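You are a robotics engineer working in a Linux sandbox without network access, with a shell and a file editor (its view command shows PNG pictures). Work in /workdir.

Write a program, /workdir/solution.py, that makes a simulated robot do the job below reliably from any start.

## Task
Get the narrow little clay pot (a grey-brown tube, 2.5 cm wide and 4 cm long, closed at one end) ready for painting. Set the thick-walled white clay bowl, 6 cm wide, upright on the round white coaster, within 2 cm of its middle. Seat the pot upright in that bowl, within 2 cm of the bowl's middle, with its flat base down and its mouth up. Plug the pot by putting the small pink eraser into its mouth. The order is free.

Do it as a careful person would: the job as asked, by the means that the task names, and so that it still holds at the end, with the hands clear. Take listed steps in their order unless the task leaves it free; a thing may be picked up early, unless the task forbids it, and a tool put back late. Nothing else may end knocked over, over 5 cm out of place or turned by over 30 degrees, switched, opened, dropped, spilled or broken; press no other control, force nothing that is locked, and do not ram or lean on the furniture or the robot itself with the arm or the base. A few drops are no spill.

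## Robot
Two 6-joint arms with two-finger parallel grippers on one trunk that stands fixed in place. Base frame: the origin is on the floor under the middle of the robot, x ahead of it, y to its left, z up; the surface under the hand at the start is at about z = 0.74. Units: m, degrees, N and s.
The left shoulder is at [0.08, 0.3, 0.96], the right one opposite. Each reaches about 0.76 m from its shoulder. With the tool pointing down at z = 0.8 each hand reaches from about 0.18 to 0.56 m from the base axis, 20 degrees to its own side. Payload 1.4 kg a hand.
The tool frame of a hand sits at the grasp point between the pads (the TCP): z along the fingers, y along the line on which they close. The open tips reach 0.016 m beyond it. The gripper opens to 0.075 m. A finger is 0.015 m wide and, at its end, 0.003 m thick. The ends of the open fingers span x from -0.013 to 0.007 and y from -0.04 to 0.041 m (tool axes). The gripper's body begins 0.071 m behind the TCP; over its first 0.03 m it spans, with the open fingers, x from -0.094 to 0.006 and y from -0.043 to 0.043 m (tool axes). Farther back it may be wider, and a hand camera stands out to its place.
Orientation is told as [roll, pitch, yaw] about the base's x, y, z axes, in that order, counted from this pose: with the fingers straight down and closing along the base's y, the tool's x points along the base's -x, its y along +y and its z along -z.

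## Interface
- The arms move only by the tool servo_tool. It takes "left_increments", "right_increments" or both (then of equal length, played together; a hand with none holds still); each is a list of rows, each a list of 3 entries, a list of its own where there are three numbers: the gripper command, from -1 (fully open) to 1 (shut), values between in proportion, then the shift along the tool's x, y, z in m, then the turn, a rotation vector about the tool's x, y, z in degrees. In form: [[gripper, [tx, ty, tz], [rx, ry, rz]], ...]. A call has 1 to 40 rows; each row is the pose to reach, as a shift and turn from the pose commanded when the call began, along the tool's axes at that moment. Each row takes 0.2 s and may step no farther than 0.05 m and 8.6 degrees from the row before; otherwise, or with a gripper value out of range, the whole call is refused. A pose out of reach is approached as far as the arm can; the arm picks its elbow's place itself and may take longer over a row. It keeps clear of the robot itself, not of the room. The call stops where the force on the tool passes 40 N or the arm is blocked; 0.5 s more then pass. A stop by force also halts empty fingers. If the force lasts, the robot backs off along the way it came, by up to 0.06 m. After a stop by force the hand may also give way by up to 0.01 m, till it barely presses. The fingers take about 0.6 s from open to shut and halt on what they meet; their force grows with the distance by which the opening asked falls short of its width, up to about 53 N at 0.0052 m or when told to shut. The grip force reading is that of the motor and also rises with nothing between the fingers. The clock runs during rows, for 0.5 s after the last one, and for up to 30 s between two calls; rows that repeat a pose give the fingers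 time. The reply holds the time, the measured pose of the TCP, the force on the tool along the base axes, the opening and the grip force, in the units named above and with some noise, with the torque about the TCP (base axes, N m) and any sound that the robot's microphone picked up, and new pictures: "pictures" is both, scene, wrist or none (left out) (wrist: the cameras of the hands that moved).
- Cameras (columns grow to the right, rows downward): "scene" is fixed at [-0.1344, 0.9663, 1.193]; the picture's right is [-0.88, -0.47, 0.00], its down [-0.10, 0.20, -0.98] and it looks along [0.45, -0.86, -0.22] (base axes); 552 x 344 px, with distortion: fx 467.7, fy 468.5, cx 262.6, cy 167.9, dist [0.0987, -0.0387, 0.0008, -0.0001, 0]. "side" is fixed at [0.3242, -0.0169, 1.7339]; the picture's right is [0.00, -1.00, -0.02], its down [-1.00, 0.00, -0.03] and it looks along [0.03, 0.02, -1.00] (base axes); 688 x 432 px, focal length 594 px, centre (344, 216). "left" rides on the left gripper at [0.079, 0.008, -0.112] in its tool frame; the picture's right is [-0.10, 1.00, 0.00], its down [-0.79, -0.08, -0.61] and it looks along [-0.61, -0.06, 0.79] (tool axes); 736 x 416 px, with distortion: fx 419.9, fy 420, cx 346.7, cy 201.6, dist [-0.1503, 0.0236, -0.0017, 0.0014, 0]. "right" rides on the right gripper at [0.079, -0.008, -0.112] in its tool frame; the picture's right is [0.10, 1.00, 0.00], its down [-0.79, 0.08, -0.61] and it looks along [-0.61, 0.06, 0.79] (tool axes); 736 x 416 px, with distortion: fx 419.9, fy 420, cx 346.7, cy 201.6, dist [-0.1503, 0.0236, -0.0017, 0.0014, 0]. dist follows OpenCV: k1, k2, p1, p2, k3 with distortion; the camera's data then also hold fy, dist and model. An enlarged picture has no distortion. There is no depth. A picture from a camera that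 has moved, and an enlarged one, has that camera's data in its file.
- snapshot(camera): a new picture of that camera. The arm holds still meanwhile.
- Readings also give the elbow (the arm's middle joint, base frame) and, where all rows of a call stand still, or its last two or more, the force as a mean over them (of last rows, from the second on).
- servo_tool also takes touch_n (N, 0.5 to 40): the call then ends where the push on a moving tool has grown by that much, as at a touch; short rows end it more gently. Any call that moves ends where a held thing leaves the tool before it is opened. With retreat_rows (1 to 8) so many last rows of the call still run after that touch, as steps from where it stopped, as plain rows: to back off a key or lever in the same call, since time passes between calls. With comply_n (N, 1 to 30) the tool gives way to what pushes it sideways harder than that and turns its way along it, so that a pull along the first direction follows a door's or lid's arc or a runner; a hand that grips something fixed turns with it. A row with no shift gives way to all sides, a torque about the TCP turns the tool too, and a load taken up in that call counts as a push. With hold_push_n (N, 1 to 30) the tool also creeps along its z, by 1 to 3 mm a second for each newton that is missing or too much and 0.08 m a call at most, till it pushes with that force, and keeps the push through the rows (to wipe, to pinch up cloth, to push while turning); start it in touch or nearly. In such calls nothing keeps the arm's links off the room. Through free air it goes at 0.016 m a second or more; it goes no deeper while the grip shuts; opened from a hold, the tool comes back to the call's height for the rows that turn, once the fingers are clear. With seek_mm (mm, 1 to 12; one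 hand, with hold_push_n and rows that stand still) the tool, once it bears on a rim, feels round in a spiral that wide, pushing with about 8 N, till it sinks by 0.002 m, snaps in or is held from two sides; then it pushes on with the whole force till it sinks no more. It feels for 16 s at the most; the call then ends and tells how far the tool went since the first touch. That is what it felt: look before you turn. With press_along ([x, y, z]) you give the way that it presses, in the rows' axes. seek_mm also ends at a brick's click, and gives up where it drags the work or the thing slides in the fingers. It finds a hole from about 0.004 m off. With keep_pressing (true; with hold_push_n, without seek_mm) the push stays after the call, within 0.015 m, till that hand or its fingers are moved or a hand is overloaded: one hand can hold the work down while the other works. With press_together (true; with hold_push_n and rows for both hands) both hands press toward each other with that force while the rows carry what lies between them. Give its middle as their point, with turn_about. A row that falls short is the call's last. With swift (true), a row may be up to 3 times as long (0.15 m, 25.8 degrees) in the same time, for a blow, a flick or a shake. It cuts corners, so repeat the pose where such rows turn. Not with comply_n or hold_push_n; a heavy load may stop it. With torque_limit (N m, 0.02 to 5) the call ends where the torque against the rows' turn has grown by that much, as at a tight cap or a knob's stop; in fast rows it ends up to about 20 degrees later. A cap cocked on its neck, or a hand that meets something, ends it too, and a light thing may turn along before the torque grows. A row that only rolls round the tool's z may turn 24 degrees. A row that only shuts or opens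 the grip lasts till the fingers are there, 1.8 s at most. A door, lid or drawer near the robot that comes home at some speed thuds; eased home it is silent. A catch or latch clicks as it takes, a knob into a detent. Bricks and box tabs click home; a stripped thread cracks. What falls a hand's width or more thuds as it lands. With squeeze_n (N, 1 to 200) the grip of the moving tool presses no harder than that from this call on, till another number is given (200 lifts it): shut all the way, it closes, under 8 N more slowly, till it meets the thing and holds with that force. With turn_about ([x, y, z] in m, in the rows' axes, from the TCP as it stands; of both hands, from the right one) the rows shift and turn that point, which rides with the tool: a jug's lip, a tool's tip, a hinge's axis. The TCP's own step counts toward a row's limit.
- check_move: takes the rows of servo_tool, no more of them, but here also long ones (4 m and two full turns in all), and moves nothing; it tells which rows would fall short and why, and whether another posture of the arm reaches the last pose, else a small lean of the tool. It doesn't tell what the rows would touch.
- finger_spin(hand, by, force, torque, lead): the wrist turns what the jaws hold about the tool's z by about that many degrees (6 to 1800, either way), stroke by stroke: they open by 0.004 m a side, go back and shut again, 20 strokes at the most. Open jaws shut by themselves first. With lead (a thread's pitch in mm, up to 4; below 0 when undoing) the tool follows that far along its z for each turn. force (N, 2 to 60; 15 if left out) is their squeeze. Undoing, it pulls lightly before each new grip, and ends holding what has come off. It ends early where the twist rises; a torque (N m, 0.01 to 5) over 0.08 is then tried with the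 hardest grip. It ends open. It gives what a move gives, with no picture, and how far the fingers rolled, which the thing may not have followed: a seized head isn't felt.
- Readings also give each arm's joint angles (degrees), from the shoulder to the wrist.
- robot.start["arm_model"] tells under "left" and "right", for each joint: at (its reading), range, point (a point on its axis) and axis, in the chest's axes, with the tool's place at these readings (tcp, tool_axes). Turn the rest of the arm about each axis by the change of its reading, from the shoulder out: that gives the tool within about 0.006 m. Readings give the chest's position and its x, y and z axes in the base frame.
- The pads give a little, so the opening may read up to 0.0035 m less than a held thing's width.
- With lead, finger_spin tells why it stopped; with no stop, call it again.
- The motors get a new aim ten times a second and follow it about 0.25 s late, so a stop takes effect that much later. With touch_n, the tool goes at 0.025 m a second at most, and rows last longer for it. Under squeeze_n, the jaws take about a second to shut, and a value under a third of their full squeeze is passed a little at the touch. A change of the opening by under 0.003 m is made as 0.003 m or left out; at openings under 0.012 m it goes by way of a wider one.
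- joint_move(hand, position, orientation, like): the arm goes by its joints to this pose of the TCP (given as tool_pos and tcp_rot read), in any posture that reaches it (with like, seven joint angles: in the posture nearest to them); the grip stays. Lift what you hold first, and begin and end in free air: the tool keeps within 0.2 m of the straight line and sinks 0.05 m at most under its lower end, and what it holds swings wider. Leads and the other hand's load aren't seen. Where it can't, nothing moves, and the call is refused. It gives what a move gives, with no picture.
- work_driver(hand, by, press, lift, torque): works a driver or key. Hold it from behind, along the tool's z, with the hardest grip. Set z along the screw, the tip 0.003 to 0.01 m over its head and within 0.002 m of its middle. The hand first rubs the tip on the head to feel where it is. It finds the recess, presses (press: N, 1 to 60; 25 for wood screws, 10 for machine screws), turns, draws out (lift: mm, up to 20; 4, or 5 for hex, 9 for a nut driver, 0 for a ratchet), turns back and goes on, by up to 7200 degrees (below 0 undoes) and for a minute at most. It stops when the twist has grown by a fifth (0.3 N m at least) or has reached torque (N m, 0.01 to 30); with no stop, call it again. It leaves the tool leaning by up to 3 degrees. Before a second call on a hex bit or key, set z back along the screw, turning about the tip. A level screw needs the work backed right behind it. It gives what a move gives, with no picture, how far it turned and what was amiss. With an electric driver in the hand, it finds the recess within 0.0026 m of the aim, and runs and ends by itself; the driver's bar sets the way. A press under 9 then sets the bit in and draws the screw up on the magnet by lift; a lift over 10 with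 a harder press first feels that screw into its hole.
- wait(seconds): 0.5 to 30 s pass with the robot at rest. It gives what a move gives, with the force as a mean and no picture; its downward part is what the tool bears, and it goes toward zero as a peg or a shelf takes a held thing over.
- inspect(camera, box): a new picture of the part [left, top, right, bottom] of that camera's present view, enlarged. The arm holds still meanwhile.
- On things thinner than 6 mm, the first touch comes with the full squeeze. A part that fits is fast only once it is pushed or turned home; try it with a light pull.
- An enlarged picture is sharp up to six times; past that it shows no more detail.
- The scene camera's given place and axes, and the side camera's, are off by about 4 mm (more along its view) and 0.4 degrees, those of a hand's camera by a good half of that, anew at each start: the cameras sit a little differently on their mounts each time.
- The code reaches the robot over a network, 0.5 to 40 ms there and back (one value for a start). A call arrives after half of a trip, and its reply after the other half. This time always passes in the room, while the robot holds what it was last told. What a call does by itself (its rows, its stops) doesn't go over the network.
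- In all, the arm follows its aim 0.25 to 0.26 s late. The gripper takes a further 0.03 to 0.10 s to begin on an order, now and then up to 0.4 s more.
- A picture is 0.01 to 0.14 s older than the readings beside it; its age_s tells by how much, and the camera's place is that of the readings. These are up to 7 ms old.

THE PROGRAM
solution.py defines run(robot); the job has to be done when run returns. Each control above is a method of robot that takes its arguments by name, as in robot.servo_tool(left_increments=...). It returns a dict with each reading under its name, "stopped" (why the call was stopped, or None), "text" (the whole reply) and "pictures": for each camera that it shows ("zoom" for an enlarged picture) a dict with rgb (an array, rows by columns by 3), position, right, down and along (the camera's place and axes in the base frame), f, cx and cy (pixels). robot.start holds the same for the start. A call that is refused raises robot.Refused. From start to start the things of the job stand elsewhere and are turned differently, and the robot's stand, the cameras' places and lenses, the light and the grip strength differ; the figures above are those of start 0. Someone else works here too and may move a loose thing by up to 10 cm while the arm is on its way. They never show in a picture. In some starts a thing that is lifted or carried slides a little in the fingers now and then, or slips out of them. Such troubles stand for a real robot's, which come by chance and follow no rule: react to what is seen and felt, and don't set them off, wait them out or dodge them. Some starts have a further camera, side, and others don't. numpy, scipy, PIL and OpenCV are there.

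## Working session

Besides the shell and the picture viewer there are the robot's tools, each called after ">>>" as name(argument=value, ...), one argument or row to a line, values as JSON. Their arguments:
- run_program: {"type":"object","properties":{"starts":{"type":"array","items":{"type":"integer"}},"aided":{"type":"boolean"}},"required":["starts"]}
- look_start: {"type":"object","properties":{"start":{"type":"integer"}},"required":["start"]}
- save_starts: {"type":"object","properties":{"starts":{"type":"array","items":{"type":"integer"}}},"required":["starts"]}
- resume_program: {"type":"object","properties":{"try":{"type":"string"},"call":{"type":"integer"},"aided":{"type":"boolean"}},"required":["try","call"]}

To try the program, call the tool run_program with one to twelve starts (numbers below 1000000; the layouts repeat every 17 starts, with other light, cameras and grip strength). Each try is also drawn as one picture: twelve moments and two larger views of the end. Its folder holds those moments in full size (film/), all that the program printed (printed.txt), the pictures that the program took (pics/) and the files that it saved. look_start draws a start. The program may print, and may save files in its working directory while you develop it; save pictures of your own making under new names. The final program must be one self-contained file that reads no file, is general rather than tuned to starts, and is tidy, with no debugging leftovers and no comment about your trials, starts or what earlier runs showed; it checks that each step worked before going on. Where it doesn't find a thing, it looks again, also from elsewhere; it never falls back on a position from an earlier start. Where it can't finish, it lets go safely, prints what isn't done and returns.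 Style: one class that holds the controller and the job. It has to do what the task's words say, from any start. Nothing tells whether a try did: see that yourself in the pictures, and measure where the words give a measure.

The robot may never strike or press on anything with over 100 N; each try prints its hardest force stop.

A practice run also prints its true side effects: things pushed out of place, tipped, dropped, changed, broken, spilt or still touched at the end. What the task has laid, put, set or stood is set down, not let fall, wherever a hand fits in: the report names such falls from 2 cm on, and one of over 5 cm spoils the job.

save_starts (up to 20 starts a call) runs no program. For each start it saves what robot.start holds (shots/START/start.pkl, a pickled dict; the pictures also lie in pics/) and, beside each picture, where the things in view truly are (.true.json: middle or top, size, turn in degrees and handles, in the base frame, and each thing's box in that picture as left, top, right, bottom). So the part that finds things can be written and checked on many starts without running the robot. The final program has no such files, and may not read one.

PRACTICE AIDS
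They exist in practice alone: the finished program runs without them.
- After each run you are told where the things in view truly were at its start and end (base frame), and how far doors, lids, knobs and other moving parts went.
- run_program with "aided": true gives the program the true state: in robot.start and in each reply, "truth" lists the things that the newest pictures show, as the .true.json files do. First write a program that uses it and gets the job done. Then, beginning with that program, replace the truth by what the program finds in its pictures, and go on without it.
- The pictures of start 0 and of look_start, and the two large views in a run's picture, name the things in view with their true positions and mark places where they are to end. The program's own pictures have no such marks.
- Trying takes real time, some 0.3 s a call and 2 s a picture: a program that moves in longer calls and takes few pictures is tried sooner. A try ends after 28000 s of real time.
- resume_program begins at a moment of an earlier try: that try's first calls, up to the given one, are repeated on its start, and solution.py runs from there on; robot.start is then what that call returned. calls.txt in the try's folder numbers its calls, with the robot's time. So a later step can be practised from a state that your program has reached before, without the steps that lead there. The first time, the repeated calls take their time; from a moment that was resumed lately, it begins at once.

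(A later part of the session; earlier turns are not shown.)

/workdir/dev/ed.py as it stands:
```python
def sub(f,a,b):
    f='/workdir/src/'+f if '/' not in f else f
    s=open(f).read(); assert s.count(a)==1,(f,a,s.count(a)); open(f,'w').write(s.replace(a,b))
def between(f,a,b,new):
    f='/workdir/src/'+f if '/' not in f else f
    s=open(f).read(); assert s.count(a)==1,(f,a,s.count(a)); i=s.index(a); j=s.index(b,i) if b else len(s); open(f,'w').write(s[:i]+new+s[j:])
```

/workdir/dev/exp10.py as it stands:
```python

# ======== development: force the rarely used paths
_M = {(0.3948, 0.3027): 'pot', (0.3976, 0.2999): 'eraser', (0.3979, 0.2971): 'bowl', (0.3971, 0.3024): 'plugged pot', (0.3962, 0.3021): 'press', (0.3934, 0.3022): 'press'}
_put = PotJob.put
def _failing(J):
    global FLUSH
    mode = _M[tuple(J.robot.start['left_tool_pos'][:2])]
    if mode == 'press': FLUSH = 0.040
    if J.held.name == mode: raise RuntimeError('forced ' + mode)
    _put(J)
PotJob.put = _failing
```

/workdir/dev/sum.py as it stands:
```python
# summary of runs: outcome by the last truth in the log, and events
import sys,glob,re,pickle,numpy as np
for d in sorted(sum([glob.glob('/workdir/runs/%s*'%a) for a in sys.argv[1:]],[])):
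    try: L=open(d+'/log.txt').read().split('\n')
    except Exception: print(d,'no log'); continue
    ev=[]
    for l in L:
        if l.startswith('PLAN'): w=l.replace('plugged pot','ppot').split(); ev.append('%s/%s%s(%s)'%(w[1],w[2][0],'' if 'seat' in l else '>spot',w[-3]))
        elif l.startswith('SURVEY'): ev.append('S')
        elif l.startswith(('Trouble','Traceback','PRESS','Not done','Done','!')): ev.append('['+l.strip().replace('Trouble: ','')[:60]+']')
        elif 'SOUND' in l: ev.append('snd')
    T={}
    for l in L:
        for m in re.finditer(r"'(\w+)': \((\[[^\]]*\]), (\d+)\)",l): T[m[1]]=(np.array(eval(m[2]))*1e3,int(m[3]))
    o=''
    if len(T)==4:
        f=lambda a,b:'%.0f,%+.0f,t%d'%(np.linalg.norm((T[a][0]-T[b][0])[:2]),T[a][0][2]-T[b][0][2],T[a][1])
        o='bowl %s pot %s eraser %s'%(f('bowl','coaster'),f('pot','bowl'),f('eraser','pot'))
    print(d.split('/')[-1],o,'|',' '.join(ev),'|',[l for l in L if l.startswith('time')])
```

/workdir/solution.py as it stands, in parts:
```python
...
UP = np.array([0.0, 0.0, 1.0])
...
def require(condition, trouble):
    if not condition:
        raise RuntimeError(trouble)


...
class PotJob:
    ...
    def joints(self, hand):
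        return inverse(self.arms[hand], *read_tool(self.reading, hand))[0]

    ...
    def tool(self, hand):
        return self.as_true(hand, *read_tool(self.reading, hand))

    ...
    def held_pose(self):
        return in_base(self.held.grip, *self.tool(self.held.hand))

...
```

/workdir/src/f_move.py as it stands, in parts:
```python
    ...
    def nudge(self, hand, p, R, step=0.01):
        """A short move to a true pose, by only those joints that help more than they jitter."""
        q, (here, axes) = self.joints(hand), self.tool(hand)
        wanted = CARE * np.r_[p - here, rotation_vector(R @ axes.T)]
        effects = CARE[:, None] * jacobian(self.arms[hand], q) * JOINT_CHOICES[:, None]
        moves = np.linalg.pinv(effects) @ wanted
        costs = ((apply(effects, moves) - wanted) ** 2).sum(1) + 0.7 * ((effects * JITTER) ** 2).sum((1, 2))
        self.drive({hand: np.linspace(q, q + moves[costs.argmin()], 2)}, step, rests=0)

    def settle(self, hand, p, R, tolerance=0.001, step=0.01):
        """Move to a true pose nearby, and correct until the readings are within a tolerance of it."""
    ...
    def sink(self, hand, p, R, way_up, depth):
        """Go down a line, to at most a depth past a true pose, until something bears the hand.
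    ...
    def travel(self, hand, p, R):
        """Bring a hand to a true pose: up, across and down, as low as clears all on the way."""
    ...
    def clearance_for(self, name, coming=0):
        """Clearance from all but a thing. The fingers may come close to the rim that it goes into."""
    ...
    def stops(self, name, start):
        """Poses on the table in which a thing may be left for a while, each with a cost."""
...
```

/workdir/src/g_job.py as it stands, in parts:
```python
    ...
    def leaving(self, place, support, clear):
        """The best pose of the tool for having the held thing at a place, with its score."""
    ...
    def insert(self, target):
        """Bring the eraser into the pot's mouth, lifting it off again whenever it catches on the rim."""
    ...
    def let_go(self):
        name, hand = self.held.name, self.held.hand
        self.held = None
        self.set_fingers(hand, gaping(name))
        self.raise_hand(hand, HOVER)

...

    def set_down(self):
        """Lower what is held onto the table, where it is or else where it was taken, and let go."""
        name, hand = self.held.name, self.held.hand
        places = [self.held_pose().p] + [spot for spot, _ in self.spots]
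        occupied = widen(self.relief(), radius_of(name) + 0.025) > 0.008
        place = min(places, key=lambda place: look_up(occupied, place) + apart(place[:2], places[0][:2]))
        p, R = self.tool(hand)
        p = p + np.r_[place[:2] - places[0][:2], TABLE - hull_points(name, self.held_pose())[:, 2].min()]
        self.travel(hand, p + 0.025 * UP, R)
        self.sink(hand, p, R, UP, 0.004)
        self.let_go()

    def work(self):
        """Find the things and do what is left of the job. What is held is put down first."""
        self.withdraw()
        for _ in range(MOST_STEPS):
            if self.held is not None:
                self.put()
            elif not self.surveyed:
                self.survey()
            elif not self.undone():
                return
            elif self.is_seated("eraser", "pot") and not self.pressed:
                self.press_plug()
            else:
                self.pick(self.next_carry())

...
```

```bash
cd /workdir && tail -n 40 runs/030_start0/log.txt | cut -c1-220; for r in 4 5; do grep -A22 "^PRESS" runs/030_start$r/log.txt | cut -c1-200 | head -40; done; python dev/sum.py 030 | cut -c1-330 | tail -n 2
```

```text
   find eraser True | 0.89-0.03 n414 [541 132 751] t0 | 0.53-0.15 n451 [546 131 747] t90 | 0.46-0.15 n449 [543 132 747] t90
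SURVEY {'bowl': array([473.5, 106.9, 749.9]), 'coaster': array([499.3, -21.7, 743.4]), 'pot': (array([ 462. , -104.8,  752.4]), array([0., 1., 0.])), 'eraser': array([542. , 132.7, 751.9])} seats {'left': array([-1.1, -0
PLAN pot right lean 60 z [0.14, -0.49, -0.86] -> (array([575.,  71., 760.]), array([0., 0., 1.])) v 0.55 t 24
  glide l to [330. 340. 240.] by [-193.6   71.9  -24.8] miss [ 0.9 -1.7  1.5] 0.3 F [5.1 0.8 2.7] w 75.1  
  fingers r 40.6 -> 41.1 force 0.2 
  glide r to [460.1 -99.3  69. ] by [ -57.1  185.7 -200.2] miss [-0.9 -1.4  1.5] 0.6 F [-1.5 -1.4  1.6] w 41.1  
   look r [ 3.3 -3.6 -1.1] 0.6 {'bowl': ([0.467, 0.112, 0.751], 0), 'coaster': ([0.495, -0.015, 0.744], 0), 'pot': ([0.458, -0.097, 0.753], 88), 'eraser': ([0.535, 0.14, 0.753], 0)}
    fit#0 pot share 0.81 n 118 moved [-0.7 -0.3 -0.1] turned 0.5 tilt 89.9 base [ 460.9 -125.2   12.2]
  glide r to [459.3 -99.5  41.8] by [ -3.1   4.8 -27.5] miss [ 1.  -0.6  0.8] 0.7 F [-8.8 -9.4  3.1] w 41.1  
  settle r by [ -3.1   4.8 -27.5] miss [ 1.  -0.6  0.8] 0.7 calls 1
   look r [0.7 0.3 0.2] 0.2 
    fit#1 pot share 0.75 n 118 moved [-0.   0.  -0.3] turned 0.2 tilt 89.8 base [ 460.9 -125.2   12.1]
  glide r to [459.3 -99.5  23.7] by [ -1.6   0.2 -19.1] miss [ 0.6 -0.9  2.1] 0.3 F [ 5.8  3.8 -0.3] w 41.1  
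  settle r by [ -1.6   0.2 -19.1] miss [-0.3 -1.3  0.3] 0.2 calls 2
   look r [ 0.1 -0.2 -0.1] 0.0 
    fit#2 pot share 0.75 n 116 moved [-0.  -0.1 -0.2] turned 0.2 tilt 89.9 base [ 460.9 -125.2   12.2]
  fingers r 0.0 -> 24.5 force 16.5 
  glide r to [ 459.5 -100.3   44.5] by [ 0.  0. 20.] miss [ 0.7 -0.   2.1] 0.1 F [-0.8 -0.8 -1.3] w 24.5  
 PICKED
Trouble: forced pot
  glide r to [ 460.2 -100.3   76.6] by [ 0.  0. 30.] miss [-0.3 -0.3 -2.1] 0.4 F [-0.9 -0.8 -1.6] w 24.5  
Trouble: forced pot
  glide r to [ 459.9 -100.6  104.5] by [ 0.  0. 30.] miss [ 1.1 -0.9  2.6] 0.4 F [-1.5 -2.3 -1.1] w 24.5  
Trouble: forced pot
  glide r to [ 461.  -101.5  137.1] by [ 0.  0. 30.] miss [ 3.4  1.8 -4. ] 1.3 F [ 5.1  4.8 -0.2] w 24.5  
Trouble: forced pot
Trouble: forced pot
Trouble: forced pot
Trouble: forced pot
Trouble: forced pot
Trouble: forced pot
Trouble: forced pot
  glide r to [569.1 -92.2  79.8] by [104.7   7.4 -53.3] miss [-60.8 -41.   -6.6] 0.3 F [-2.6 -2.1  0.8] w 24.5  
  glide r to [569.1 -92.2  49.8] by [ 60.8  41.  -23.4] miss [-59.2 -39.9  -2.2] 0.5 F [-2.8 -2.3  1. ] w 24.5  
Trouble: a move fell short: stopped in row 22 (right hand): the force on the tool passed its limit at 40 N (the readings are from after the stop); the commanded pose is now the measured one
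  fingers r 40.6 -> 40.1 force 0.1 
  glide r to [ 525.3 -123.1   70. ] by [ 0.  0. 45.] miss [ 0.  -2.6 24.6] 4.7 F [-11.7  -9.8   0.9] w 40.5  
  glide r to [ 330. -340.  240.] by [-195.3 -214.3  145.4] miss [-3.5 -1.2 -1.9] 3.3 F [5.6 0.5 0.9] w 40.5  
Not done: the pot is not plugged with the eraser; the bowl is not on the coaster; the pot is not upright in the bowl
time 197 cpu 43 mem 316
PRESS
  glide l to [330. 340. 240.] by [-180.3  281.6   49.2] miss [-0.5 -1.3  1.5] 0.3 F [ 0.3 -0.2 -0.3] w 75.1  
  glide r to [ 535.6 -153.1   97.9] by [ 7.6  1.4 -7.8] miss [1.2 0.2 0. ] 0.3 F [-2.1 -0.8 -0.7] w 32.1  
   look r [ 0.7 -0.8  0.2] 0.1 
    fit#26 pot share 0.73 n 135 moved [0.3 0.3 0.2] turned 0.2 tilt 0.2 base [ 533.4 -153.4    0.2]
  fingers r 0.0 -> 0.0 force 10.6 
  glide r to [ 536.  -152.9   68.5] by [ -1.4   1.5 -28.4] miss [ 1.2 -0.2  1. ] 0.2 F [2.5 0.7 1.8] w 0.0  
  settle r by [ -1.4   1.5 -28.4] miss [-0.  -0.2 -0.2] 0.6 calls 2
  sink 11.3 [-0.9 -0.3 13.5] [ 0.5 -0.2 12.6] [ 0.  -0.3 11.7] [ 0.2 -0.1 11.6] [ 0.2  0.  11.3] [ 0.3 -0.1 11.3]
  glide r to [ 536.3 -153.1  108.8] by [ 0.  0. 45.] miss [ 0.1 -0.3  0.3] 0.3 F [-1.7 -0.6 -2.7] w 0.0  
  fingers r 75.0 -> 75.1 force 0.1 
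   look l [ 0.2 -0.2 -0.1] 0.2 r [-0.2  0.4 -0.3] 0.1 {'pot': ([0.533, -0.144, 0.761], 1), 'eraser': ([0.533, -0.143, 0.775], 1)}
    fit#27 pot share 0.73 n 132 moved [-1.2  0.6  2. ] turned 1.2 tilt 1.2 base [ 532.6 -152.8    2. ]
   plug top 42.9
PLAN bowl right lean 15 z [0.14, 0.22, -0.97] -> seat v 1.22 t 186
  fingers r 73.2 -> 75.1 force 0.0 
  glide r to [413.3  47.2  66.1] by [-122.2  201.3  -40.4] miss [-0.6 -0.   0.4] 0.3 F [-1.8 -2.5  0.7] w 75.1  
   look r [ 1.4 -1.4 -1.9] 0.5 
    fit#29 bowl share 0.66 n 124 moved [ 0.3 -1.4 -0.1] turned 0.2 tilt 0.2 base [415.3  48.6  -0.1]
  glide r to [413.7  45.9  39.3] by [ -0.4   0.1 -25.3] miss [-0.1 -0.3 -0.7] 0.2 F [-1.2 -0.6  2.2] w 75.1  
  settle r by [ -0.4   0.1 -25.3] miss [-0.1 -0.3 -0.7] 0.2 calls 1
   look r [-0.4  0.5 -0. ] 0.1 
    fit#30 bowl share 0.69 n 119 moved [ 0.1 -0.1 -0.1] turned 0.2 tilt 0.2 base [415.4  48.5  -0.1]
PRESS
  glide r to [ 330. -340.  240.] by [-149.  -152.8   53.2] miss [-0.3 -1.4 -0.1] 0.5 F [ 0.6  0.2 -1.3] w 74.9  
  glide l to [581.2   1.8  96.2] by [ 0.7 -1.8 -5.5] miss [ 3.3 -1.3  6. ] 1.0 F [-4.4  1.8  0.8] w 32.0  
   look l [-0.1  0.1  0.1] 0.1 
    fit#26 pot share 0.71 n 70 moved [-0.8  0.2  0.2] turned 0.5 tilt 0.5 base [585.    0.1   0.2]
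  fingers l 0.0 -> 0.0 force 0.2 
  glide l to [580.7   1.9  68.2] by [ -4.4   1.2 -34.8] miss [ 0.3 -0.3  1.5] 0.4 F [ 5.8 -3.2  1.8] w 0.0  
  settle l by [ -4.4   1.2 -34.8] miss [ 0.3 -0.3  1.5] 0.4 calls 1
  sink 8.0 [-0.3  0.3 14.3] [-0.7  1.7  9.1] [ 1.2 -0.1  8.2] [ 0.7 -0.4  7.3] [ 1.6 -0.3  7.3] [ 2.7 -1.2  8. ] [ 2.1 -0.7  8. ]
  glide l to [583.    1.3 105.2] by [ 0.  0. 45.] miss [ 1.   0.4 -0.8] 0.1 F [-0.4 -0.4 -2.3] w 0.0  
  fingers l 75.0 -> 74.5 force 0.0 
   look l [-0.4 -0.5  0. ] 0.1 r [0.2 0.2 0.2] 0.1 {'pot': ([0.574, 0.007, 0.761], 0), 'eraser': ([0.574, 0.007, 0.772], 1)}
    fit#27 pot share 0.74 n 231 moved [ 1.4 -0.1  0.1] turned 1.6 tilt 1.6 base [586.8   0.3   0.1]
   plug top 41.1
PLAN bowl left lean 35 z [0.01, -0.58, -0.82] -> (array([639. , 145. , 749.9]), array([0., 0., 1.])) v 0.37 t 179
  fingers l 73.2 -> 74.5 force 0.2 
  glide l to [566.  130.9  64.7] by [-19.  130.5 -43.3] miss [3.2 1.3 4.6] 0.5 F [ 0.8 -0.7  1.2] w 74.5  
   look l [-2.1 -2.4 -0.5] 0.1 
    fit#29 bowl share 0.77 n 97 moved [-0.2  0.5 -0.1] turned 0.1 tilt 0.1 base [566.  125.4  -0.1]
  glide l to [565.9 131.4  37.7] by [ -1.2   1.5 -31. ] miss [ 0.9 -0.7  1.2] 0.5 F [-8.7  0.9  2. ] w 74.5  
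  settle l by [ -1.2   1.5 -31. ] miss [ 0.9 -0.7  1.2] 0.5 calls 1
   look l [-0.3 -0.2  0.1] 0.1 
    fit#30 bowl share 0.78 n 108 moved [-0.   0.2 -0.1] turned 0.1 tilt 0.1 base [566.  125.6  -0.1]
030_start4 bowl 3,+13,t0 pot 0,+21,t1 eraser 0,+13,t1 | S pot/r>spot(0.77) eraser/r(1.00) [PRESS] bowl/r(1.22) ppot/r(1.24) ppot/r(1.21) [Done.] | ['time 638 cpu 122 mem 319']
030_start5 bowl 1,+13,t1 pot 1,+21,t3 eraser 0,+11,t3 | S pot/l>spot(0.07) eraser/l(0.89) [PRESS] bowl/l>spot(0.37) bowl/l(0.27) [the bowl slipped from the fingers] S bowl/l>spot(0.22) bowl/l(0.61) ppot/r(1.17) [Done.] | ['time 786 cpu 157 mem 369']
```

View /workdir/runs/030_start0/film.png

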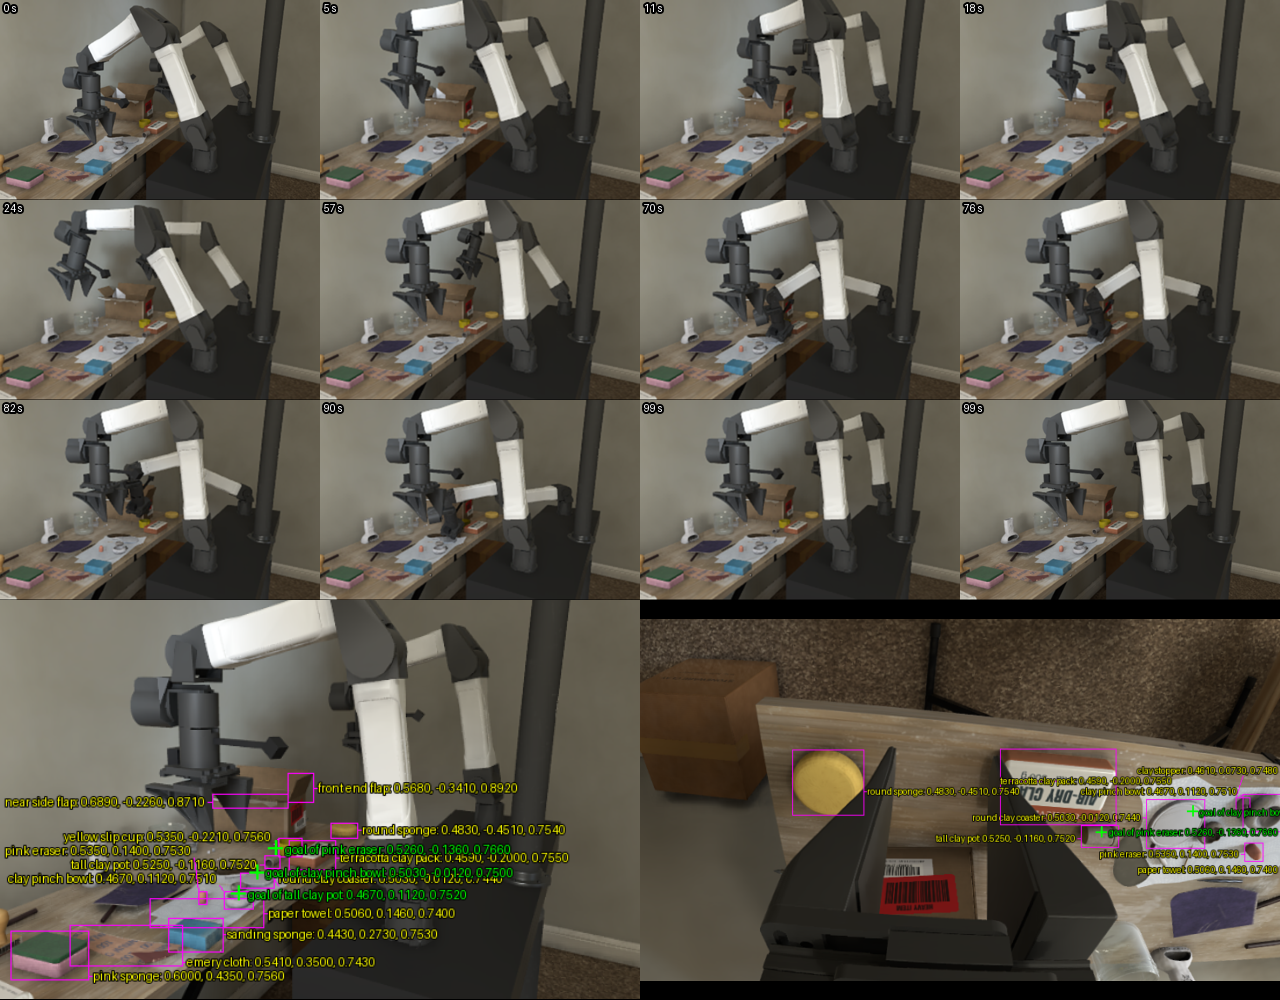

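```bash
cd /workdir && python - <<'E'
import sys; sys.path.insert(0,'dev')
from ed import *
between('g_job.py','    def set_down(self):','    def work(self):','''    def set_down(self):
        """Put what is held back where it was taken, or else on the handiest free place, and let go."""
        name, hand = self.held.name, self.held.hand
        clear = self.clearance_for(name)
        way = self.leaving(self.last_seen[name], None, clear)
        if way.score < 0:
            ways = [self.leaving(stop, None, clear) for stop, _ in self.stops(name, self.held_pose())]
            way = max([way] + ways, key=lambda way: way.score)
        self.travel(hand, way.p + 0.025 * UP, way.R)
        self.settle(hand, way.p + 0.012 * UP, way.R, 0.002)
        self.sink(hand, way.p, way.R, UP, 0.002)
        self.let_go()

''')
sub('f_move.py','''        q, (here, axes) = self.joints(hand), self.tool(hand)
        wanted =''','''        q, (here, axes) = self.joints(hand), self.tool(hand)
        require(np.linalg.norm(p - here) < 0.03, f"the {hand} hand did not get near its goal")
        wanted =''')
s=open('dev/exp10.py').read()
s=s.replace("(0.3962, 0.3021): 'press', (0.3934, 0.3022): 'press'}","(0.3962, 0.3021): 'pot', (0.3934, 0.3022): 'pot'}")
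open('dev/exp10.py','w').write(s)
E
sh dev/build.sh && cat dev/exp10.py >> solution.py && python -m py_compile solution.py
```

```text
2054 solution.py
```

>>> run_program(
  starts=[0,1,2,3,4,5],
  aided=true,
)

```text
start 0: the program ran to its end; ended at 187 s after 109 calls; force stops 0; side effects: none; picture: runs/031_start0/film.png
truly, at the start (base frame, m): clay pinch bowl middle [0.467, 0.112, 0.751], turned -90.0 degrees; round clay coaster middle [0.495, -0.015, 0.744], turned -90.0 degrees; tall clay pot middle [0.458, -0.097, 0.753], turned -170.0 degrees; pink eraser middle [0.535, 0.14, 0.753], turned -91.0 degrees; sanding sponge middle [0.443, 0.273, 0.753]; terracotta clay pack middle [0.46, -0.2, 0.755], turned -90.0 degrees; front end flap middle [0.568, -0.341, 0.892], turned to 22.0 degrees (shut -90.0, open 22.0); yellow slip cup middle [0.535, -0.221, 0.756], turned -90.0 degrees; emery cloth middle [0.541, 0.35, 0.743], its own corners [[0.491, 0.376, 0.755], [0.447, 0.304, 0.744], [0.658, 0.337, 0.745], [0.624, 0.384, 0.74]], 100% lying open; round sponge middle [0.483, -0.451, 0.754]; paper towel middle [0.506, 0.146, 0.74], its own corners [[0.433, 0.225, 0.74], [0.441, 0.042, 0.74], [0.596, 0.054, 0.74], [0.56, 0.266, 0.74]], 100% lying open; clay pack middle [0.628, -0.334, 0.774], turned -85.0 degrees; pink sponge middle [0.6, 0.435, 0.756]; clay stopper middle [0.461, 0.073, 0.748], turned -90.0 degrees; paper towel middle [0.512, 0.086, 0.741], its own corners [[0.429, 0.22, 0.74], [0.452, -0.088, 0.74], [0.631, -0.007, 0.74], [0.592, 0.231, 0.741]], 100% lying open; near side flap middle [0.689, -0.226, 0.871], turned to 78.0 degrees (shut -90.0, open 78.0)
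truly, at the end (base frame, m): clay pinch bowl middle [0.467, 0.112, 0.751], turned -90.0 degrees; round clay coaster middle [0.495, -0.015, 0.744], turned -90.0 degrees; tall clay pot middle [0.464, -0.09, 0.753], turned -9.0 degrees; pink eraser middle [0.535, 0.14, 0.753], turned -91.0 degrees; front end flap middle [0.568, -0.341, 0.892], turned to 22.0 degrees (shut -90.0, open 22.0); sanding sponge middle [0.443, 0.273, 0.753]; terracotta clay pack middle [0.46, -0.2, 0.755], turned -90.0 degrees; round sponge middle [0.483, -0.451, 0.754]; emery cloth middle [0.541, 0.35, 0.743], its own corners [[0.491, 0.376, 0.755], [0.447, 0.304, 0.744], [0.658, 0.337, 0.745], [0.624, 0.384, 0.74]], 100% lying open; yellow slip cup middle [0.535, -0.221, 0.756], turned -90.0 degrees; clay pack middle [0.628, -0.334, 0.774], turned -85.0 degrees; paper towel middle [0.506, 0.146, 0.74], its own corners [[0.433, 0.225, 0.74], [0.441, 0.042, 0.74], [0.596, 0.054, 0.74], [0.56, 0.266, 0.74]], 100% lying open; pink sponge middle [0.6, 0.435, 0.756]; clay stopper middle [0.461, 0.073, 0.748], turned -90.0 degrees; canvas board middle [0.445, 0.63, 0.746], turned -90.0 degrees; near side flap middle [0.689, -0.226, 0.871], turned to 78.0 degrees (shut -90.0, open 78.0)
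truly, parts that move: front end flap turns from -90 (shut) to 22 (open) degrees: 22 at the start, 22 to 22 on the way, 22 at the end; near side flap turns from -90 (shut) to 78 (open) degrees: 78 at the start, 78 to 78 on the way, 78 at the end; far side flap turns from -90 (shut) to 26 (open) degrees: 26 at the start, 26 to 26 on the way, 26 at the end
Trouble: the pot slipped from the fingers
Trouble: forced pot
Trouble: forced pot
Trouble: forced pot
Trouble: forced pot
Trouble: forced pot
Trouble: forced pot
Trouble: forced pot
Trouble: forced pot
Trouble: forced pot
Not done: the pot is not plugged with the eraser; the bowl is not on the coaster; the pot is not upright in the bowl
time 435 cpu 112 mem 337

start 1: the program ran to its end; ended at 160 s after 105 calls; force stops 0; side effects: none; picture: runs/031_start1/film.png
truly, at the start (base frame, m): clay pinch bowl middle [0.482, 0.235, 0.751], turned 16.0 degrees; round clay coaster middle [0.495, 0.085, 0.744], turned -90.0 degrees; tall clay pot middle [0.458, 0.003, 0.753], turned -170.0 degrees; pink eraser middle [0.559, 0.281, 0.753], turned 64.0 degrees; sanding sponge middle [0.443, 0.373, 0.753]; round sponge middle [0.483, -0.351, 0.754]; front end flap middle [0.568, -0.241, 0.892], turned to 22.0 degrees (shut -90.0, open 22.0); paper towel middle [0.506, 0.246, 0.74], its own corners [[0.433, 0.325, 0.74], [0.441, 0.142, 0.74], [0.596, 0.154, 0.74], [0.56, 0.366, 0.74]], 100% lying open; clay stopper middle [0.461, 0.173, 0.748], turned -90.0 degrees; paper towel middle [0.512, 0.186, 0.741], its own corners [[0.429, 0.32, 0.74], [0.452, 0.012, 0.74], [0.631, 0.093, 0.74], [0.592, 0.331, 0.741]], 100% lying open; small clay dish middle [0.51, 0.147, 0.747], turned -90.0 degrees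; terracotta clay pack middle [0.46, -0.1, 0.755], turned -90.0 degrees; emery cloth middle [0.541, 0.45, 0.743], its own corners [[0.491, 0.476, 0.755], [0.447, 0.404, 0.744], [0.658, 0.437, 0.745], [0.624, 0.484, 0.74]], 100% lying open; steel modelling tool middle [0.606, 0.231, 0.743], turned 91.0 degrees; yellow slip cup middle [0.535, -0.121, 0.756], turned -90.0 degrees; clay pack middle [0.628, -0.234, 0.774], turned -85.0 degrees
truly, at the end (base frame, m): clay pinch bowl middle [0.482, 0.235, 0.751], turned 16.0 degrees; round clay coaster middle [0.495, 0.085, 0.744], turned -90.0 degrees; tall clay pot middle [0.564, 0.209, 0.761], turned 86.0 degrees; pink eraser middle [0.559, 0.282, 0.753], turned 64.0 degrees; sanding sponge middle [0.443, 0.373, 0.753]; round sponge middle [0.483, -0.351, 0.754]; front end flap middle [0.568, -0.241, 0.892], turned to 22.0 degrees (shut -90.0, open 22.0); paper towel middle [0.506, 0.246, 0.74], its own corners [[0.433, 0.325, 0.74], [0.441, 0.142, 0.74], [0.596, 0.154, 0.74], [0.56, 0.366, 0.74]], 100% lying open; clay stopper middle [0.461, 0.173, 0.748], turned -90.0 degrees; emery cloth middle [0.541, 0.45, 0.743], its own corners [[0.491, 0.476, 0.755], [0.447, 0.404, 0.744], [0.658, 0.437, 0.745], [0.624, 0.484, 0.74]], 100% lying open; paper towel middle [0.512, 0.186, 0.741], its own corners [[0.429, 0.32, 0.74], [0.452, 0.012, 0.742], [0.631, 0.093, 0.74], [0.592, 0.331, 0.741]], 100% lying open; small clay dish middle [0.51, 0.147, 0.747], turned -90.0 degrees; terracotta clay pack middle [0.46, -0.1, 0.755], turned -90.0 degrees; steel modelling tool middle [0.606, 0.231, 0.743], turned 91.0 degrees; toothpick middle [0.565, 0.143, 0.742], turned -168.0 degrees; clay pack middle [0.628, -0.234, 0.774],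 turned -85.0 degrees
truly, parts that move: front end flap turns from -90 (shut) to 22 (open) degrees: 22 at the start, 22 to 22 on the way, 22 at the end; far side flap turns from -90 (shut) to 26 (open) degrees: 26 at the start, 26 to 26 on the way, 26 at the end; near side flap turns from -90 (shut) to 78 (open) degrees: 78 at the start, 78 to 78 on the way, 78 at the end
Trouble: forced eraser
Trouble: forced eraser
Trouble: forced eraser
Trouble: forced eraser
Trouble: forced eraser
Trouble: forced eraser
Trouble: forced eraser
Trouble: forced eraser
Trouble: forced eraser
Trouble: forced eraser
Not done: the pot is not plugged with the eraser; the bowl is not on the coaster; the pot is not upright in the bowl
time 371 cpu 70 mem 320

start 2: the program ran to its end; ended at 302 s after 203 calls; force stops 0; side effects: pinch bowl was dropped, not set down; picture: runs/031_start2/film.png
truly, at the start (base frame, m): clay pinch bowl middle [0.517, 0.112, 0.751], turned -90.0 degrees; round clay coaster middle [0.545, -0.015, 0.744], turned -90.0 degrees; tall clay pot middle [0.508, -0.097, 0.753], turned -170.0 degrees; pink eraser middle [0.585, 0.14, 0.753], turned -91.0 degrees; sanding sponge middle [0.493, 0.273, 0.753]; terracotta clay pack middle [0.51, -0.2, 0.755], turned -90.0 degrees; front end flap middle [0.618, -0.341, 0.892], turned to 22.0 degrees (shut -90.0, open 22.0); round sponge middle [0.533, -0.451, 0.754]; emery cloth middle [0.591, 0.35, 0.743], its own corners [[0.541, 0.376, 0.755], [0.497, 0.304, 0.744], [0.708, 0.337, 0.745], [0.674, 0.384, 0.74]], 100% lying open; yellow slip cup middle [0.585, -0.221, 0.756], turned -90.0 degrees; paper towel middle [0.556, 0.146, 0.74], its own corners [[0.483, 0.225, 0.74], [0.491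, 0.042, 0.74], [0.646, 0.054, 0.74], [0.61, 0.266, 0.74]], 100% lying open; clay stopper middle [0.511, 0.073, 0.748], turned -90.0 degrees; clay pack middle [0.678, -0.334, 0.774], turned -85.0 degrees; paper towel middle [0.562, 0.086, 0.741], its own corners [[0.479, 0.22, 0.74], [0.502, -0.088, 0.74], [0.681, -0.007, 0.74], [0.642, 0.231, 0.741]], 100% lying open; pink sponge middle [0.65, 0.435, 0.756]; small clay dish middle [0.56, 0.047, 0.747], turned -90.0 degrees
truly, at the end (base frame, m): clay pinch bowl middle [0.508, 0.118, 0.751], turned -92.0 degrees; round clay coaster middle [0.545, -0.015, 0.744], turned -90.0 degrees; tall clay pot middle [0.584, 0.217, 0.761], turned -113.0 degrees; pink eraser middle [0.584, 0.217, 0.771], turned -150.0 degrees; sanding sponge middle [0.493, 0.273, 0.753]; front end flap middle [0.618, -0.341, 0.892], turned to 22.0 degrees (shut -90.0, open 22.0); terracotta clay pack middle [0.51, -0.2, 0.755], turned -90.0 degrees; round sponge middle [0.533, -0.451, 0.754]; emery cloth middle [0.591, 0.35, 0.743], its own corners [[0.541, 0.376, 0.755], [0.497, 0.304, 0.744], [0.708, 0.337, 0.745], [0.674, 0.384, 0.74]], 100% lying open; yellow slip cup middle [0.585, -0.221, 0.756], turned -90.0 degrees; paper towel middle [0.556, 0.146, 0.74], its own corners [[0.483, 0.225, 0.74], [0.491, 0.042, 0.74], [0.646, 0.054, 0.74], [0.61, 0.266, 0.74]], 100% lying open; clay stopper middle [0.511, 0.073, 0.748], turned -90.0 degrees; pink sponge middle [0.65, 0.435, 0.756]; clay pack middle [0.678, -0.334, 0.774], turned -85.0 degrees; canvas board middle [0.495, 0.63, 0.746], turned -90.0 degrees; paper towel middle [0.562, 0.086, 0.741], its own corners [[0.479, 0.22, 0.74], [0.502, -0.088, 0.742], [0.681, -0.007, 0.74], [0.642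, 0.231, 0.741]], 100% lying open
truly, parts that move: front end flap turns from -90 (shut) to 22 (open) degrees: 22 at the start, 22 to 22 on the way, 22 at the end; near side flap turns from -90 (shut) to 78 (open) degrees: 78 at the start, 78 to 78 on the way, 78 at the end; far side flap turns from -90 (shut) to 26 (open) degrees: 26 at the start, 26 to 26 on the way, 26 at the end
Trouble: forced bowl
Trouble: forced bowl
Trouble: forced bowl
Trouble: the bowl slipped from the fingers
Trouble: forced bowl
Trouble: forced bowl
Trouble: forced bowl
Trouble: forced bowl
Trouble: forced bowl
Trouble: forced bowl
Not done: the bowl is not on the coaster; the pot is not upright in the bowl
time 601 cpu 138 mem 357

start 3: the program ran to its end; ended at 408 s after 261 calls; force stops 0; side effects: none; picture: runs/031_start3/film.png
truly, at the start (base frame, m): clay pinch bowl middle [0.488, 0.14, 0.751], turned -179.0 degrees; round clay coaster middle [0.508, -0.071, 0.744], turned 47.0 degrees; tall clay pot middle [0.547, -0.115, 0.752], turned -27.0 degrees; pink eraser middle [0.609, 0.091, 0.753], turned -157.0 degrees; sanding sponge middle [0.493, 0.273, 0.753]; terracotta clay pack middle [0.51, -0.2, 0.755], turned -90.0 degrees; front end flap middle [0.618, -0.341, 0.892], turned to 22.0 degrees (shut -90.0, open 22.0); round sponge middle [0.533, -0.451, 0.754]; emery cloth middle [0.591, 0.35, 0.743], its own corners [[0.541, 0.376, 0.755], [0.497, 0.304, 0.744], [0.708, 0.337, 0.745], [0.674, 0.384, 0.74]], 100% lying open; yellow slip cup middle [0.585, -0.221, 0.756], turned -90.0 degrees; paper towel middle [0.556, 0.146, 0.74], its own corners [[0.483, 0.225, 0.74], [0.491, 0.042, 0.74], [0.646, 0.054, 0.74], [0.61, 0.266,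 0.74]], 100% lying open; clay stopper middle [0.511, 0.073, 0.748], turned -90.0 degrees; clay pack middle [0.678, -0.334, 0.774], turned -85.0 degrees; pink sponge middle [0.65, 0.435, 0.756]; paper towel middle [0.562, 0.086, 0.741], its own corners [[0.479, 0.22, 0.74], [0.502, -0.088, 0.74], [0.681, -0.007, 0.74], [0.642, 0.231, 0.741]], 100% lying open; small clay dish middle [0.56, 0.047, 0.747], turned -90.0 degrees
truly, at the end (base frame, m): clay pinch bowl middle [0.507, -0.071, 0.757], turned -124.0 degrees; round clay coaster middle [0.508, -0.071, 0.744], turned 46.0 degrees; tall clay pot middle [0.559, -0.012, 0.761], turned 94.0 degrees; pink eraser middle [0.559, -0.012, 0.776], turned 149.0 degrees; sanding sponge middle [0.493, 0.273, 0.753]; front end flap middle [0.618, -0.341, 0.892], turned to 22.0 degrees (shut -90.0, open 22.0); terracotta clay pack middle [0.51, -0.2, 0.755], turned -90.0 degrees; round sponge middle [0.533, -0.451, 0.754]; emery cloth middle [0.591, 0.35, 0.743], its own corners [[0.541, 0.376, 0.755], [0.497, 0.304, 0.744], [0.708, 0.337, 0.745], [0.674, 0.384, 0.74]], 100% lying open; yellow slip cup middle [0.585, -0.221, 0.756], turned -90.0 degrees; lump of soft clay middle [0.47, 0.635, 0.766]; clay pack middle [0.678, -0.334, 0.774], turned -85.0 degrees; paper towel middle [0.562, 0.138, 0.74], its own corners [[0.498, 0.225, 0.74], [0.486, 0.042, 0.74], [0.641, 0.036, 0.74], [0.629, 0.251, 0.74]], 100% lying open; pink sponge middle [0.65, 0.435, 0.756]; clay stopper middle [0.512, 0.072, 0.748], turned -91.0 degrees; canvas board middle [0.495, 0.63, 0.746], turned -90.0 degrees
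truly, parts that move: front end flap turns from -90 (shut) to 22 (open) degrees: 22 at the start, 22 to 22 on the way, 22 at the end; near side flap turns from -90 (shut) to 78 (open) degrees: 78 at the start, 78 to 78 on the way, 78 at the end; far side flap turns from -90 (shut) to 26 (open) degrees: 26 at the start, 26 to 26 on the way, 26 at the end
Trouble: the pot slipped from the fingers
Trouble: forced plugged pot
Trouble: forced plugged pot
Trouble: forced plugged pot
Trouble: forced plugged pot
Trouble: forced plugged pot
Trouble: forced plugged pot
Trouble: forced plugged pot
Trouble: forced plugged pot
Trouble: forced plugged pot
Not done: the pot is not upright in the bowl
time 798 cpu 188 mem 350

start 4: the program ran to its end; ended at 98 s after 65 calls; force stops 0; side effects: none; picture: runs/031_start4/film.png
truly, at the start (base frame, m): clay pinch bowl middle [0.415, 0.055, 0.751], turned 18.0 degrees; round clay coaster middle [0.445, -0.115, 0.744], turned -90.0 degrees; tall clay pot middle [0.408, -0.197, 0.753], turned -170.0 degrees; pink eraser middle [0.52, 0.005, 0.753], turned -39.0 degrees; terracotta clay pack middle [0.41, -0.3, 0.755], turned -90.0 degrees; yellow slip cup middle [0.485, -0.321, 0.756], turned -90.0 degrees; emery cloth middle [0.491, 0.25, 0.743], its own corners [[0.441, 0.276, 0.755], [0.397, 0.204, 0.744], [0.608, 0.237, 0.745], [0.574, 0.284, 0.74]], 100% lying open; sanding sponge middle [0.393, 0.173, 0.753]; front end flap middle [0.518, -0.441, 0.892], turned to 22.0 degrees (shut -90.0, open 22.0); pink sponge middle [0.55, 0.335, 0.756]; near side flap middle [0.639, -0.326, 0.871], turned to 78.0 degrees (shut -90.0, open 78.0); steel pottery rib middle [0.525, -0.139, 0.741], turned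 -90.0 degrees; clay pack middle [0.578, -0.434, 0.774], turned -85.0 degrees; clay coil middle [0.508, -0.109, 0.745], turned -132.0 degrees; care card middle [0.565, 0.44, 0.74], its own corners [[0.499, 0.407, 0.74], [0.626, 0.398, 0.74], [0.631, 0.473, 0.74], [0.504, 0.482, 0.74]], 100% lying open; lump of soft clay middle [0.37, 0.535, 0.766]
truly, at the end (base frame, m): clay pinch bowl middle [0.415, 0.055, 0.751], turned 18.0 degrees; round clay coaster middle [0.445, -0.115, 0.744], turned -90.0 degrees; tall clay pot middle [0.407, -0.194, 0.752], turned -162.0 degrees; pink eraser middle [0.52, 0.005, 0.753], turned -39.0 degrees; front end flap middle [0.518, -0.441, 0.892], turned to 22.0 degrees (shut -90.0, open 22.0); terracotta clay pack middle [0.41, -0.3, 0.755], turned -90.0 degrees; yellow slip cup middle [0.485, -0.321, 0.756], turned -90.0 degrees; sanding sponge middle [0.393, 0.173, 0.753]; emery cloth middle [0.491, 0.25, 0.743], its own corners [[0.441, 0.276, 0.755], [0.397, 0.204, 0.744], [0.608, 0.237, 0.745], [0.574, 0.284, 0.74]], 100% lying open; pink sponge middle [0.55, 0.335, 0.756]; near side flap middle [0.639, -0.326, 0.871], turned to 78.0 degrees (shut -90.0, open 78.0); round sponge middle [0.433, -0.551, 0.754]; clay pack middle [0.578, -0.434, 0.774], turned -85.0 degrees; care card middle [0.565, 0.44, 0.74], its own corners [[0.499, 0.407, 0.74], [0.626, 0.398, 0.74], [0.631, 0.473, 0.74], [0.504, 0.482, 0.74]], 100% lying open; steel pottery rib middle [0.525, -0.139, 0.741], turned -90.0 degrees; clay coil middle [0.508, -0.109, 0.745], turned -132.0 degrees
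truly, parts that move: front end flap turns from -90 (shut) to 22 (open) degrees: 22 at the start, 22 to 22 on the way, 22 at the end; near side flap turns from -90 (shut) to 78 (open) degrees: 78 at the start, 78 to 78 on the way, 78 at the end; far side flap turns from -90 (shut) to 26 (open) degrees: 26 at the start, 26 to 26 on the way, 26 at the end
Trouble: forced pot
Trouble: forced pot
Trouble: forced pot
Trouble: forced pot
Trouble: forced pot
Trouble: forced pot
Trouble: forced pot
Trouble: forced pot
Trouble: forced pot
Trouble: forced pot
Not done: the pot is not plugged with the eraser; the bowl is not on the coaster; the pot is not upright in the bowl
time 245 cpu 55 mem 320

start 5: the program ran to its end; ended at 102 s after 66 calls; force stops 0; side effects: none; picture: runs/031_start5/film.png
truly, at the start (base frame, m): clay pinch bowl middle [0.554, 0.132, 0.751], turned 72.0 degrees; round clay coaster middle [0.58, -0.068, 0.744], turned -104.0 degrees; tall clay pot middle [0.559, -0.116, 0.76], turned -77.0 degrees; pink eraser middle [0.599, 0.194, 0.753], turned -5.0 degrees; sanding sponge middle [0.543, 0.273, 0.753]; terracotta clay pack middle [0.56, -0.2, 0.755], turned -90.0 degrees; round sponge middle [0.583, -0.451, 0.754]; front end flap middle [0.668, -0.341, 0.892], turned to 22.0 degrees (shut -90.0, open 22.0); yellow slip cup middle [0.635, -0.221, 0.756], turned -90.0 degrees; emery cloth middle [0.641, 0.35, 0.743], its own corners [[0.591, 0.376, 0.755], [0.547, 0.304, 0.744], [0.758, 0.337, 0.745], [0.724, 0.384, 0.74]], 100% lying open; paper towel middle [0.606, 0.146, 0.74], its own corners [[0.533, 0.225, 0.74], [0.541, 0.042, 0.74], [0.696, 0.054, 0.74], [0.66, 0.266, 0.74]], 100% lying open; clay stopper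 middle [0.561, 0.073, 0.748], turned -90.0 degrees; clay pack middle [0.728, -0.334, 0.774], turned -85.0 degrees; paper towel middle [0.612, 0.086, 0.741], its own corners [[0.528, 0.22, 0.74], [0.552, -0.088, 0.74], [0.731, -0.007, 0.74], [0.692, 0.231, 0.741]], 100% lying open; pink sponge middle [0.7, 0.435, 0.756]; small clay dish middle [0.61, 0.047, 0.747], turned -90.0 degrees
truly, at the end (base frame, m): clay pinch bowl middle [0.554, 0.132, 0.751], turned 72.0 degrees; round clay coaster middle [0.58, -0.068, 0.744], turned -104.0 degrees; tall clay pot middle [0.559, -0.119, 0.76], turned -77.0 degrees; pink eraser middle [0.599, 0.194, 0.753], turned -5.0 degrees; sanding sponge middle [0.543, 0.273, 0.753]; terracotta clay pack middle [0.56, -0.2, 0.755], turned -90.0 degrees; front end flap middle [0.668, -0.341, 0.892], turned to 22.0 degrees (shut -90.0, open 22.0); round sponge middle [0.583, -0.451, 0.754]; emery cloth middle [0.641, 0.35, 0.743], its own corners [[0.591, 0.376, 0.755], [0.547, 0.304, 0.744], [0.758, 0.337, 0.745], [0.724, 0.384, 0.74]], 100% lying open; yellow slip cup middle [0.635, -0.221, 0.756], turned -90.0 degrees; lump of soft clay middle [0.52, 0.635, 0.766]; paper towel middle [0.606, 0.146, 0.74], its own corners [[0.533, 0.225, 0.74], [0.541, 0.042, 0.74], [0.696, 0.054, 0.74], [0.66, 0.266, 0.74]], 100% lying open; clay stopper middle [0.561, 0.073, 0.748], turned -90.0 degrees; canvas board middle [0.545, 0.63, 0.746], turned -90.0 degrees
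truly, parts that move: front end flap turns from -90 (shut) to 22 (open) degrees: 22 at the start, 22 to 22 on the way, 22 at the end; near side flap turns from -90 (shut) to 78 (open) degrees: 78 at the start, 78 to 78 on the way, 78 at the end; far side flap turns from -90 (shut) to 26 (open) degrees: 26 at the start, 26 to 26 on the way, 26 at the end
Trouble: forced pot
Trouble: forced pot
Trouble: forced pot
Trouble: forced pot
Trouble: forced pot
Trouble: forced pot
Trouble: forced pot
Trouble: forced pot
Trouble: forced pot
Trouble: forced pot
Not done: the pot is not plugged with the eraser; the bowl is not on the coaster; the pot is not upright in the bowl
time 218 cpu 43 mem 316
```

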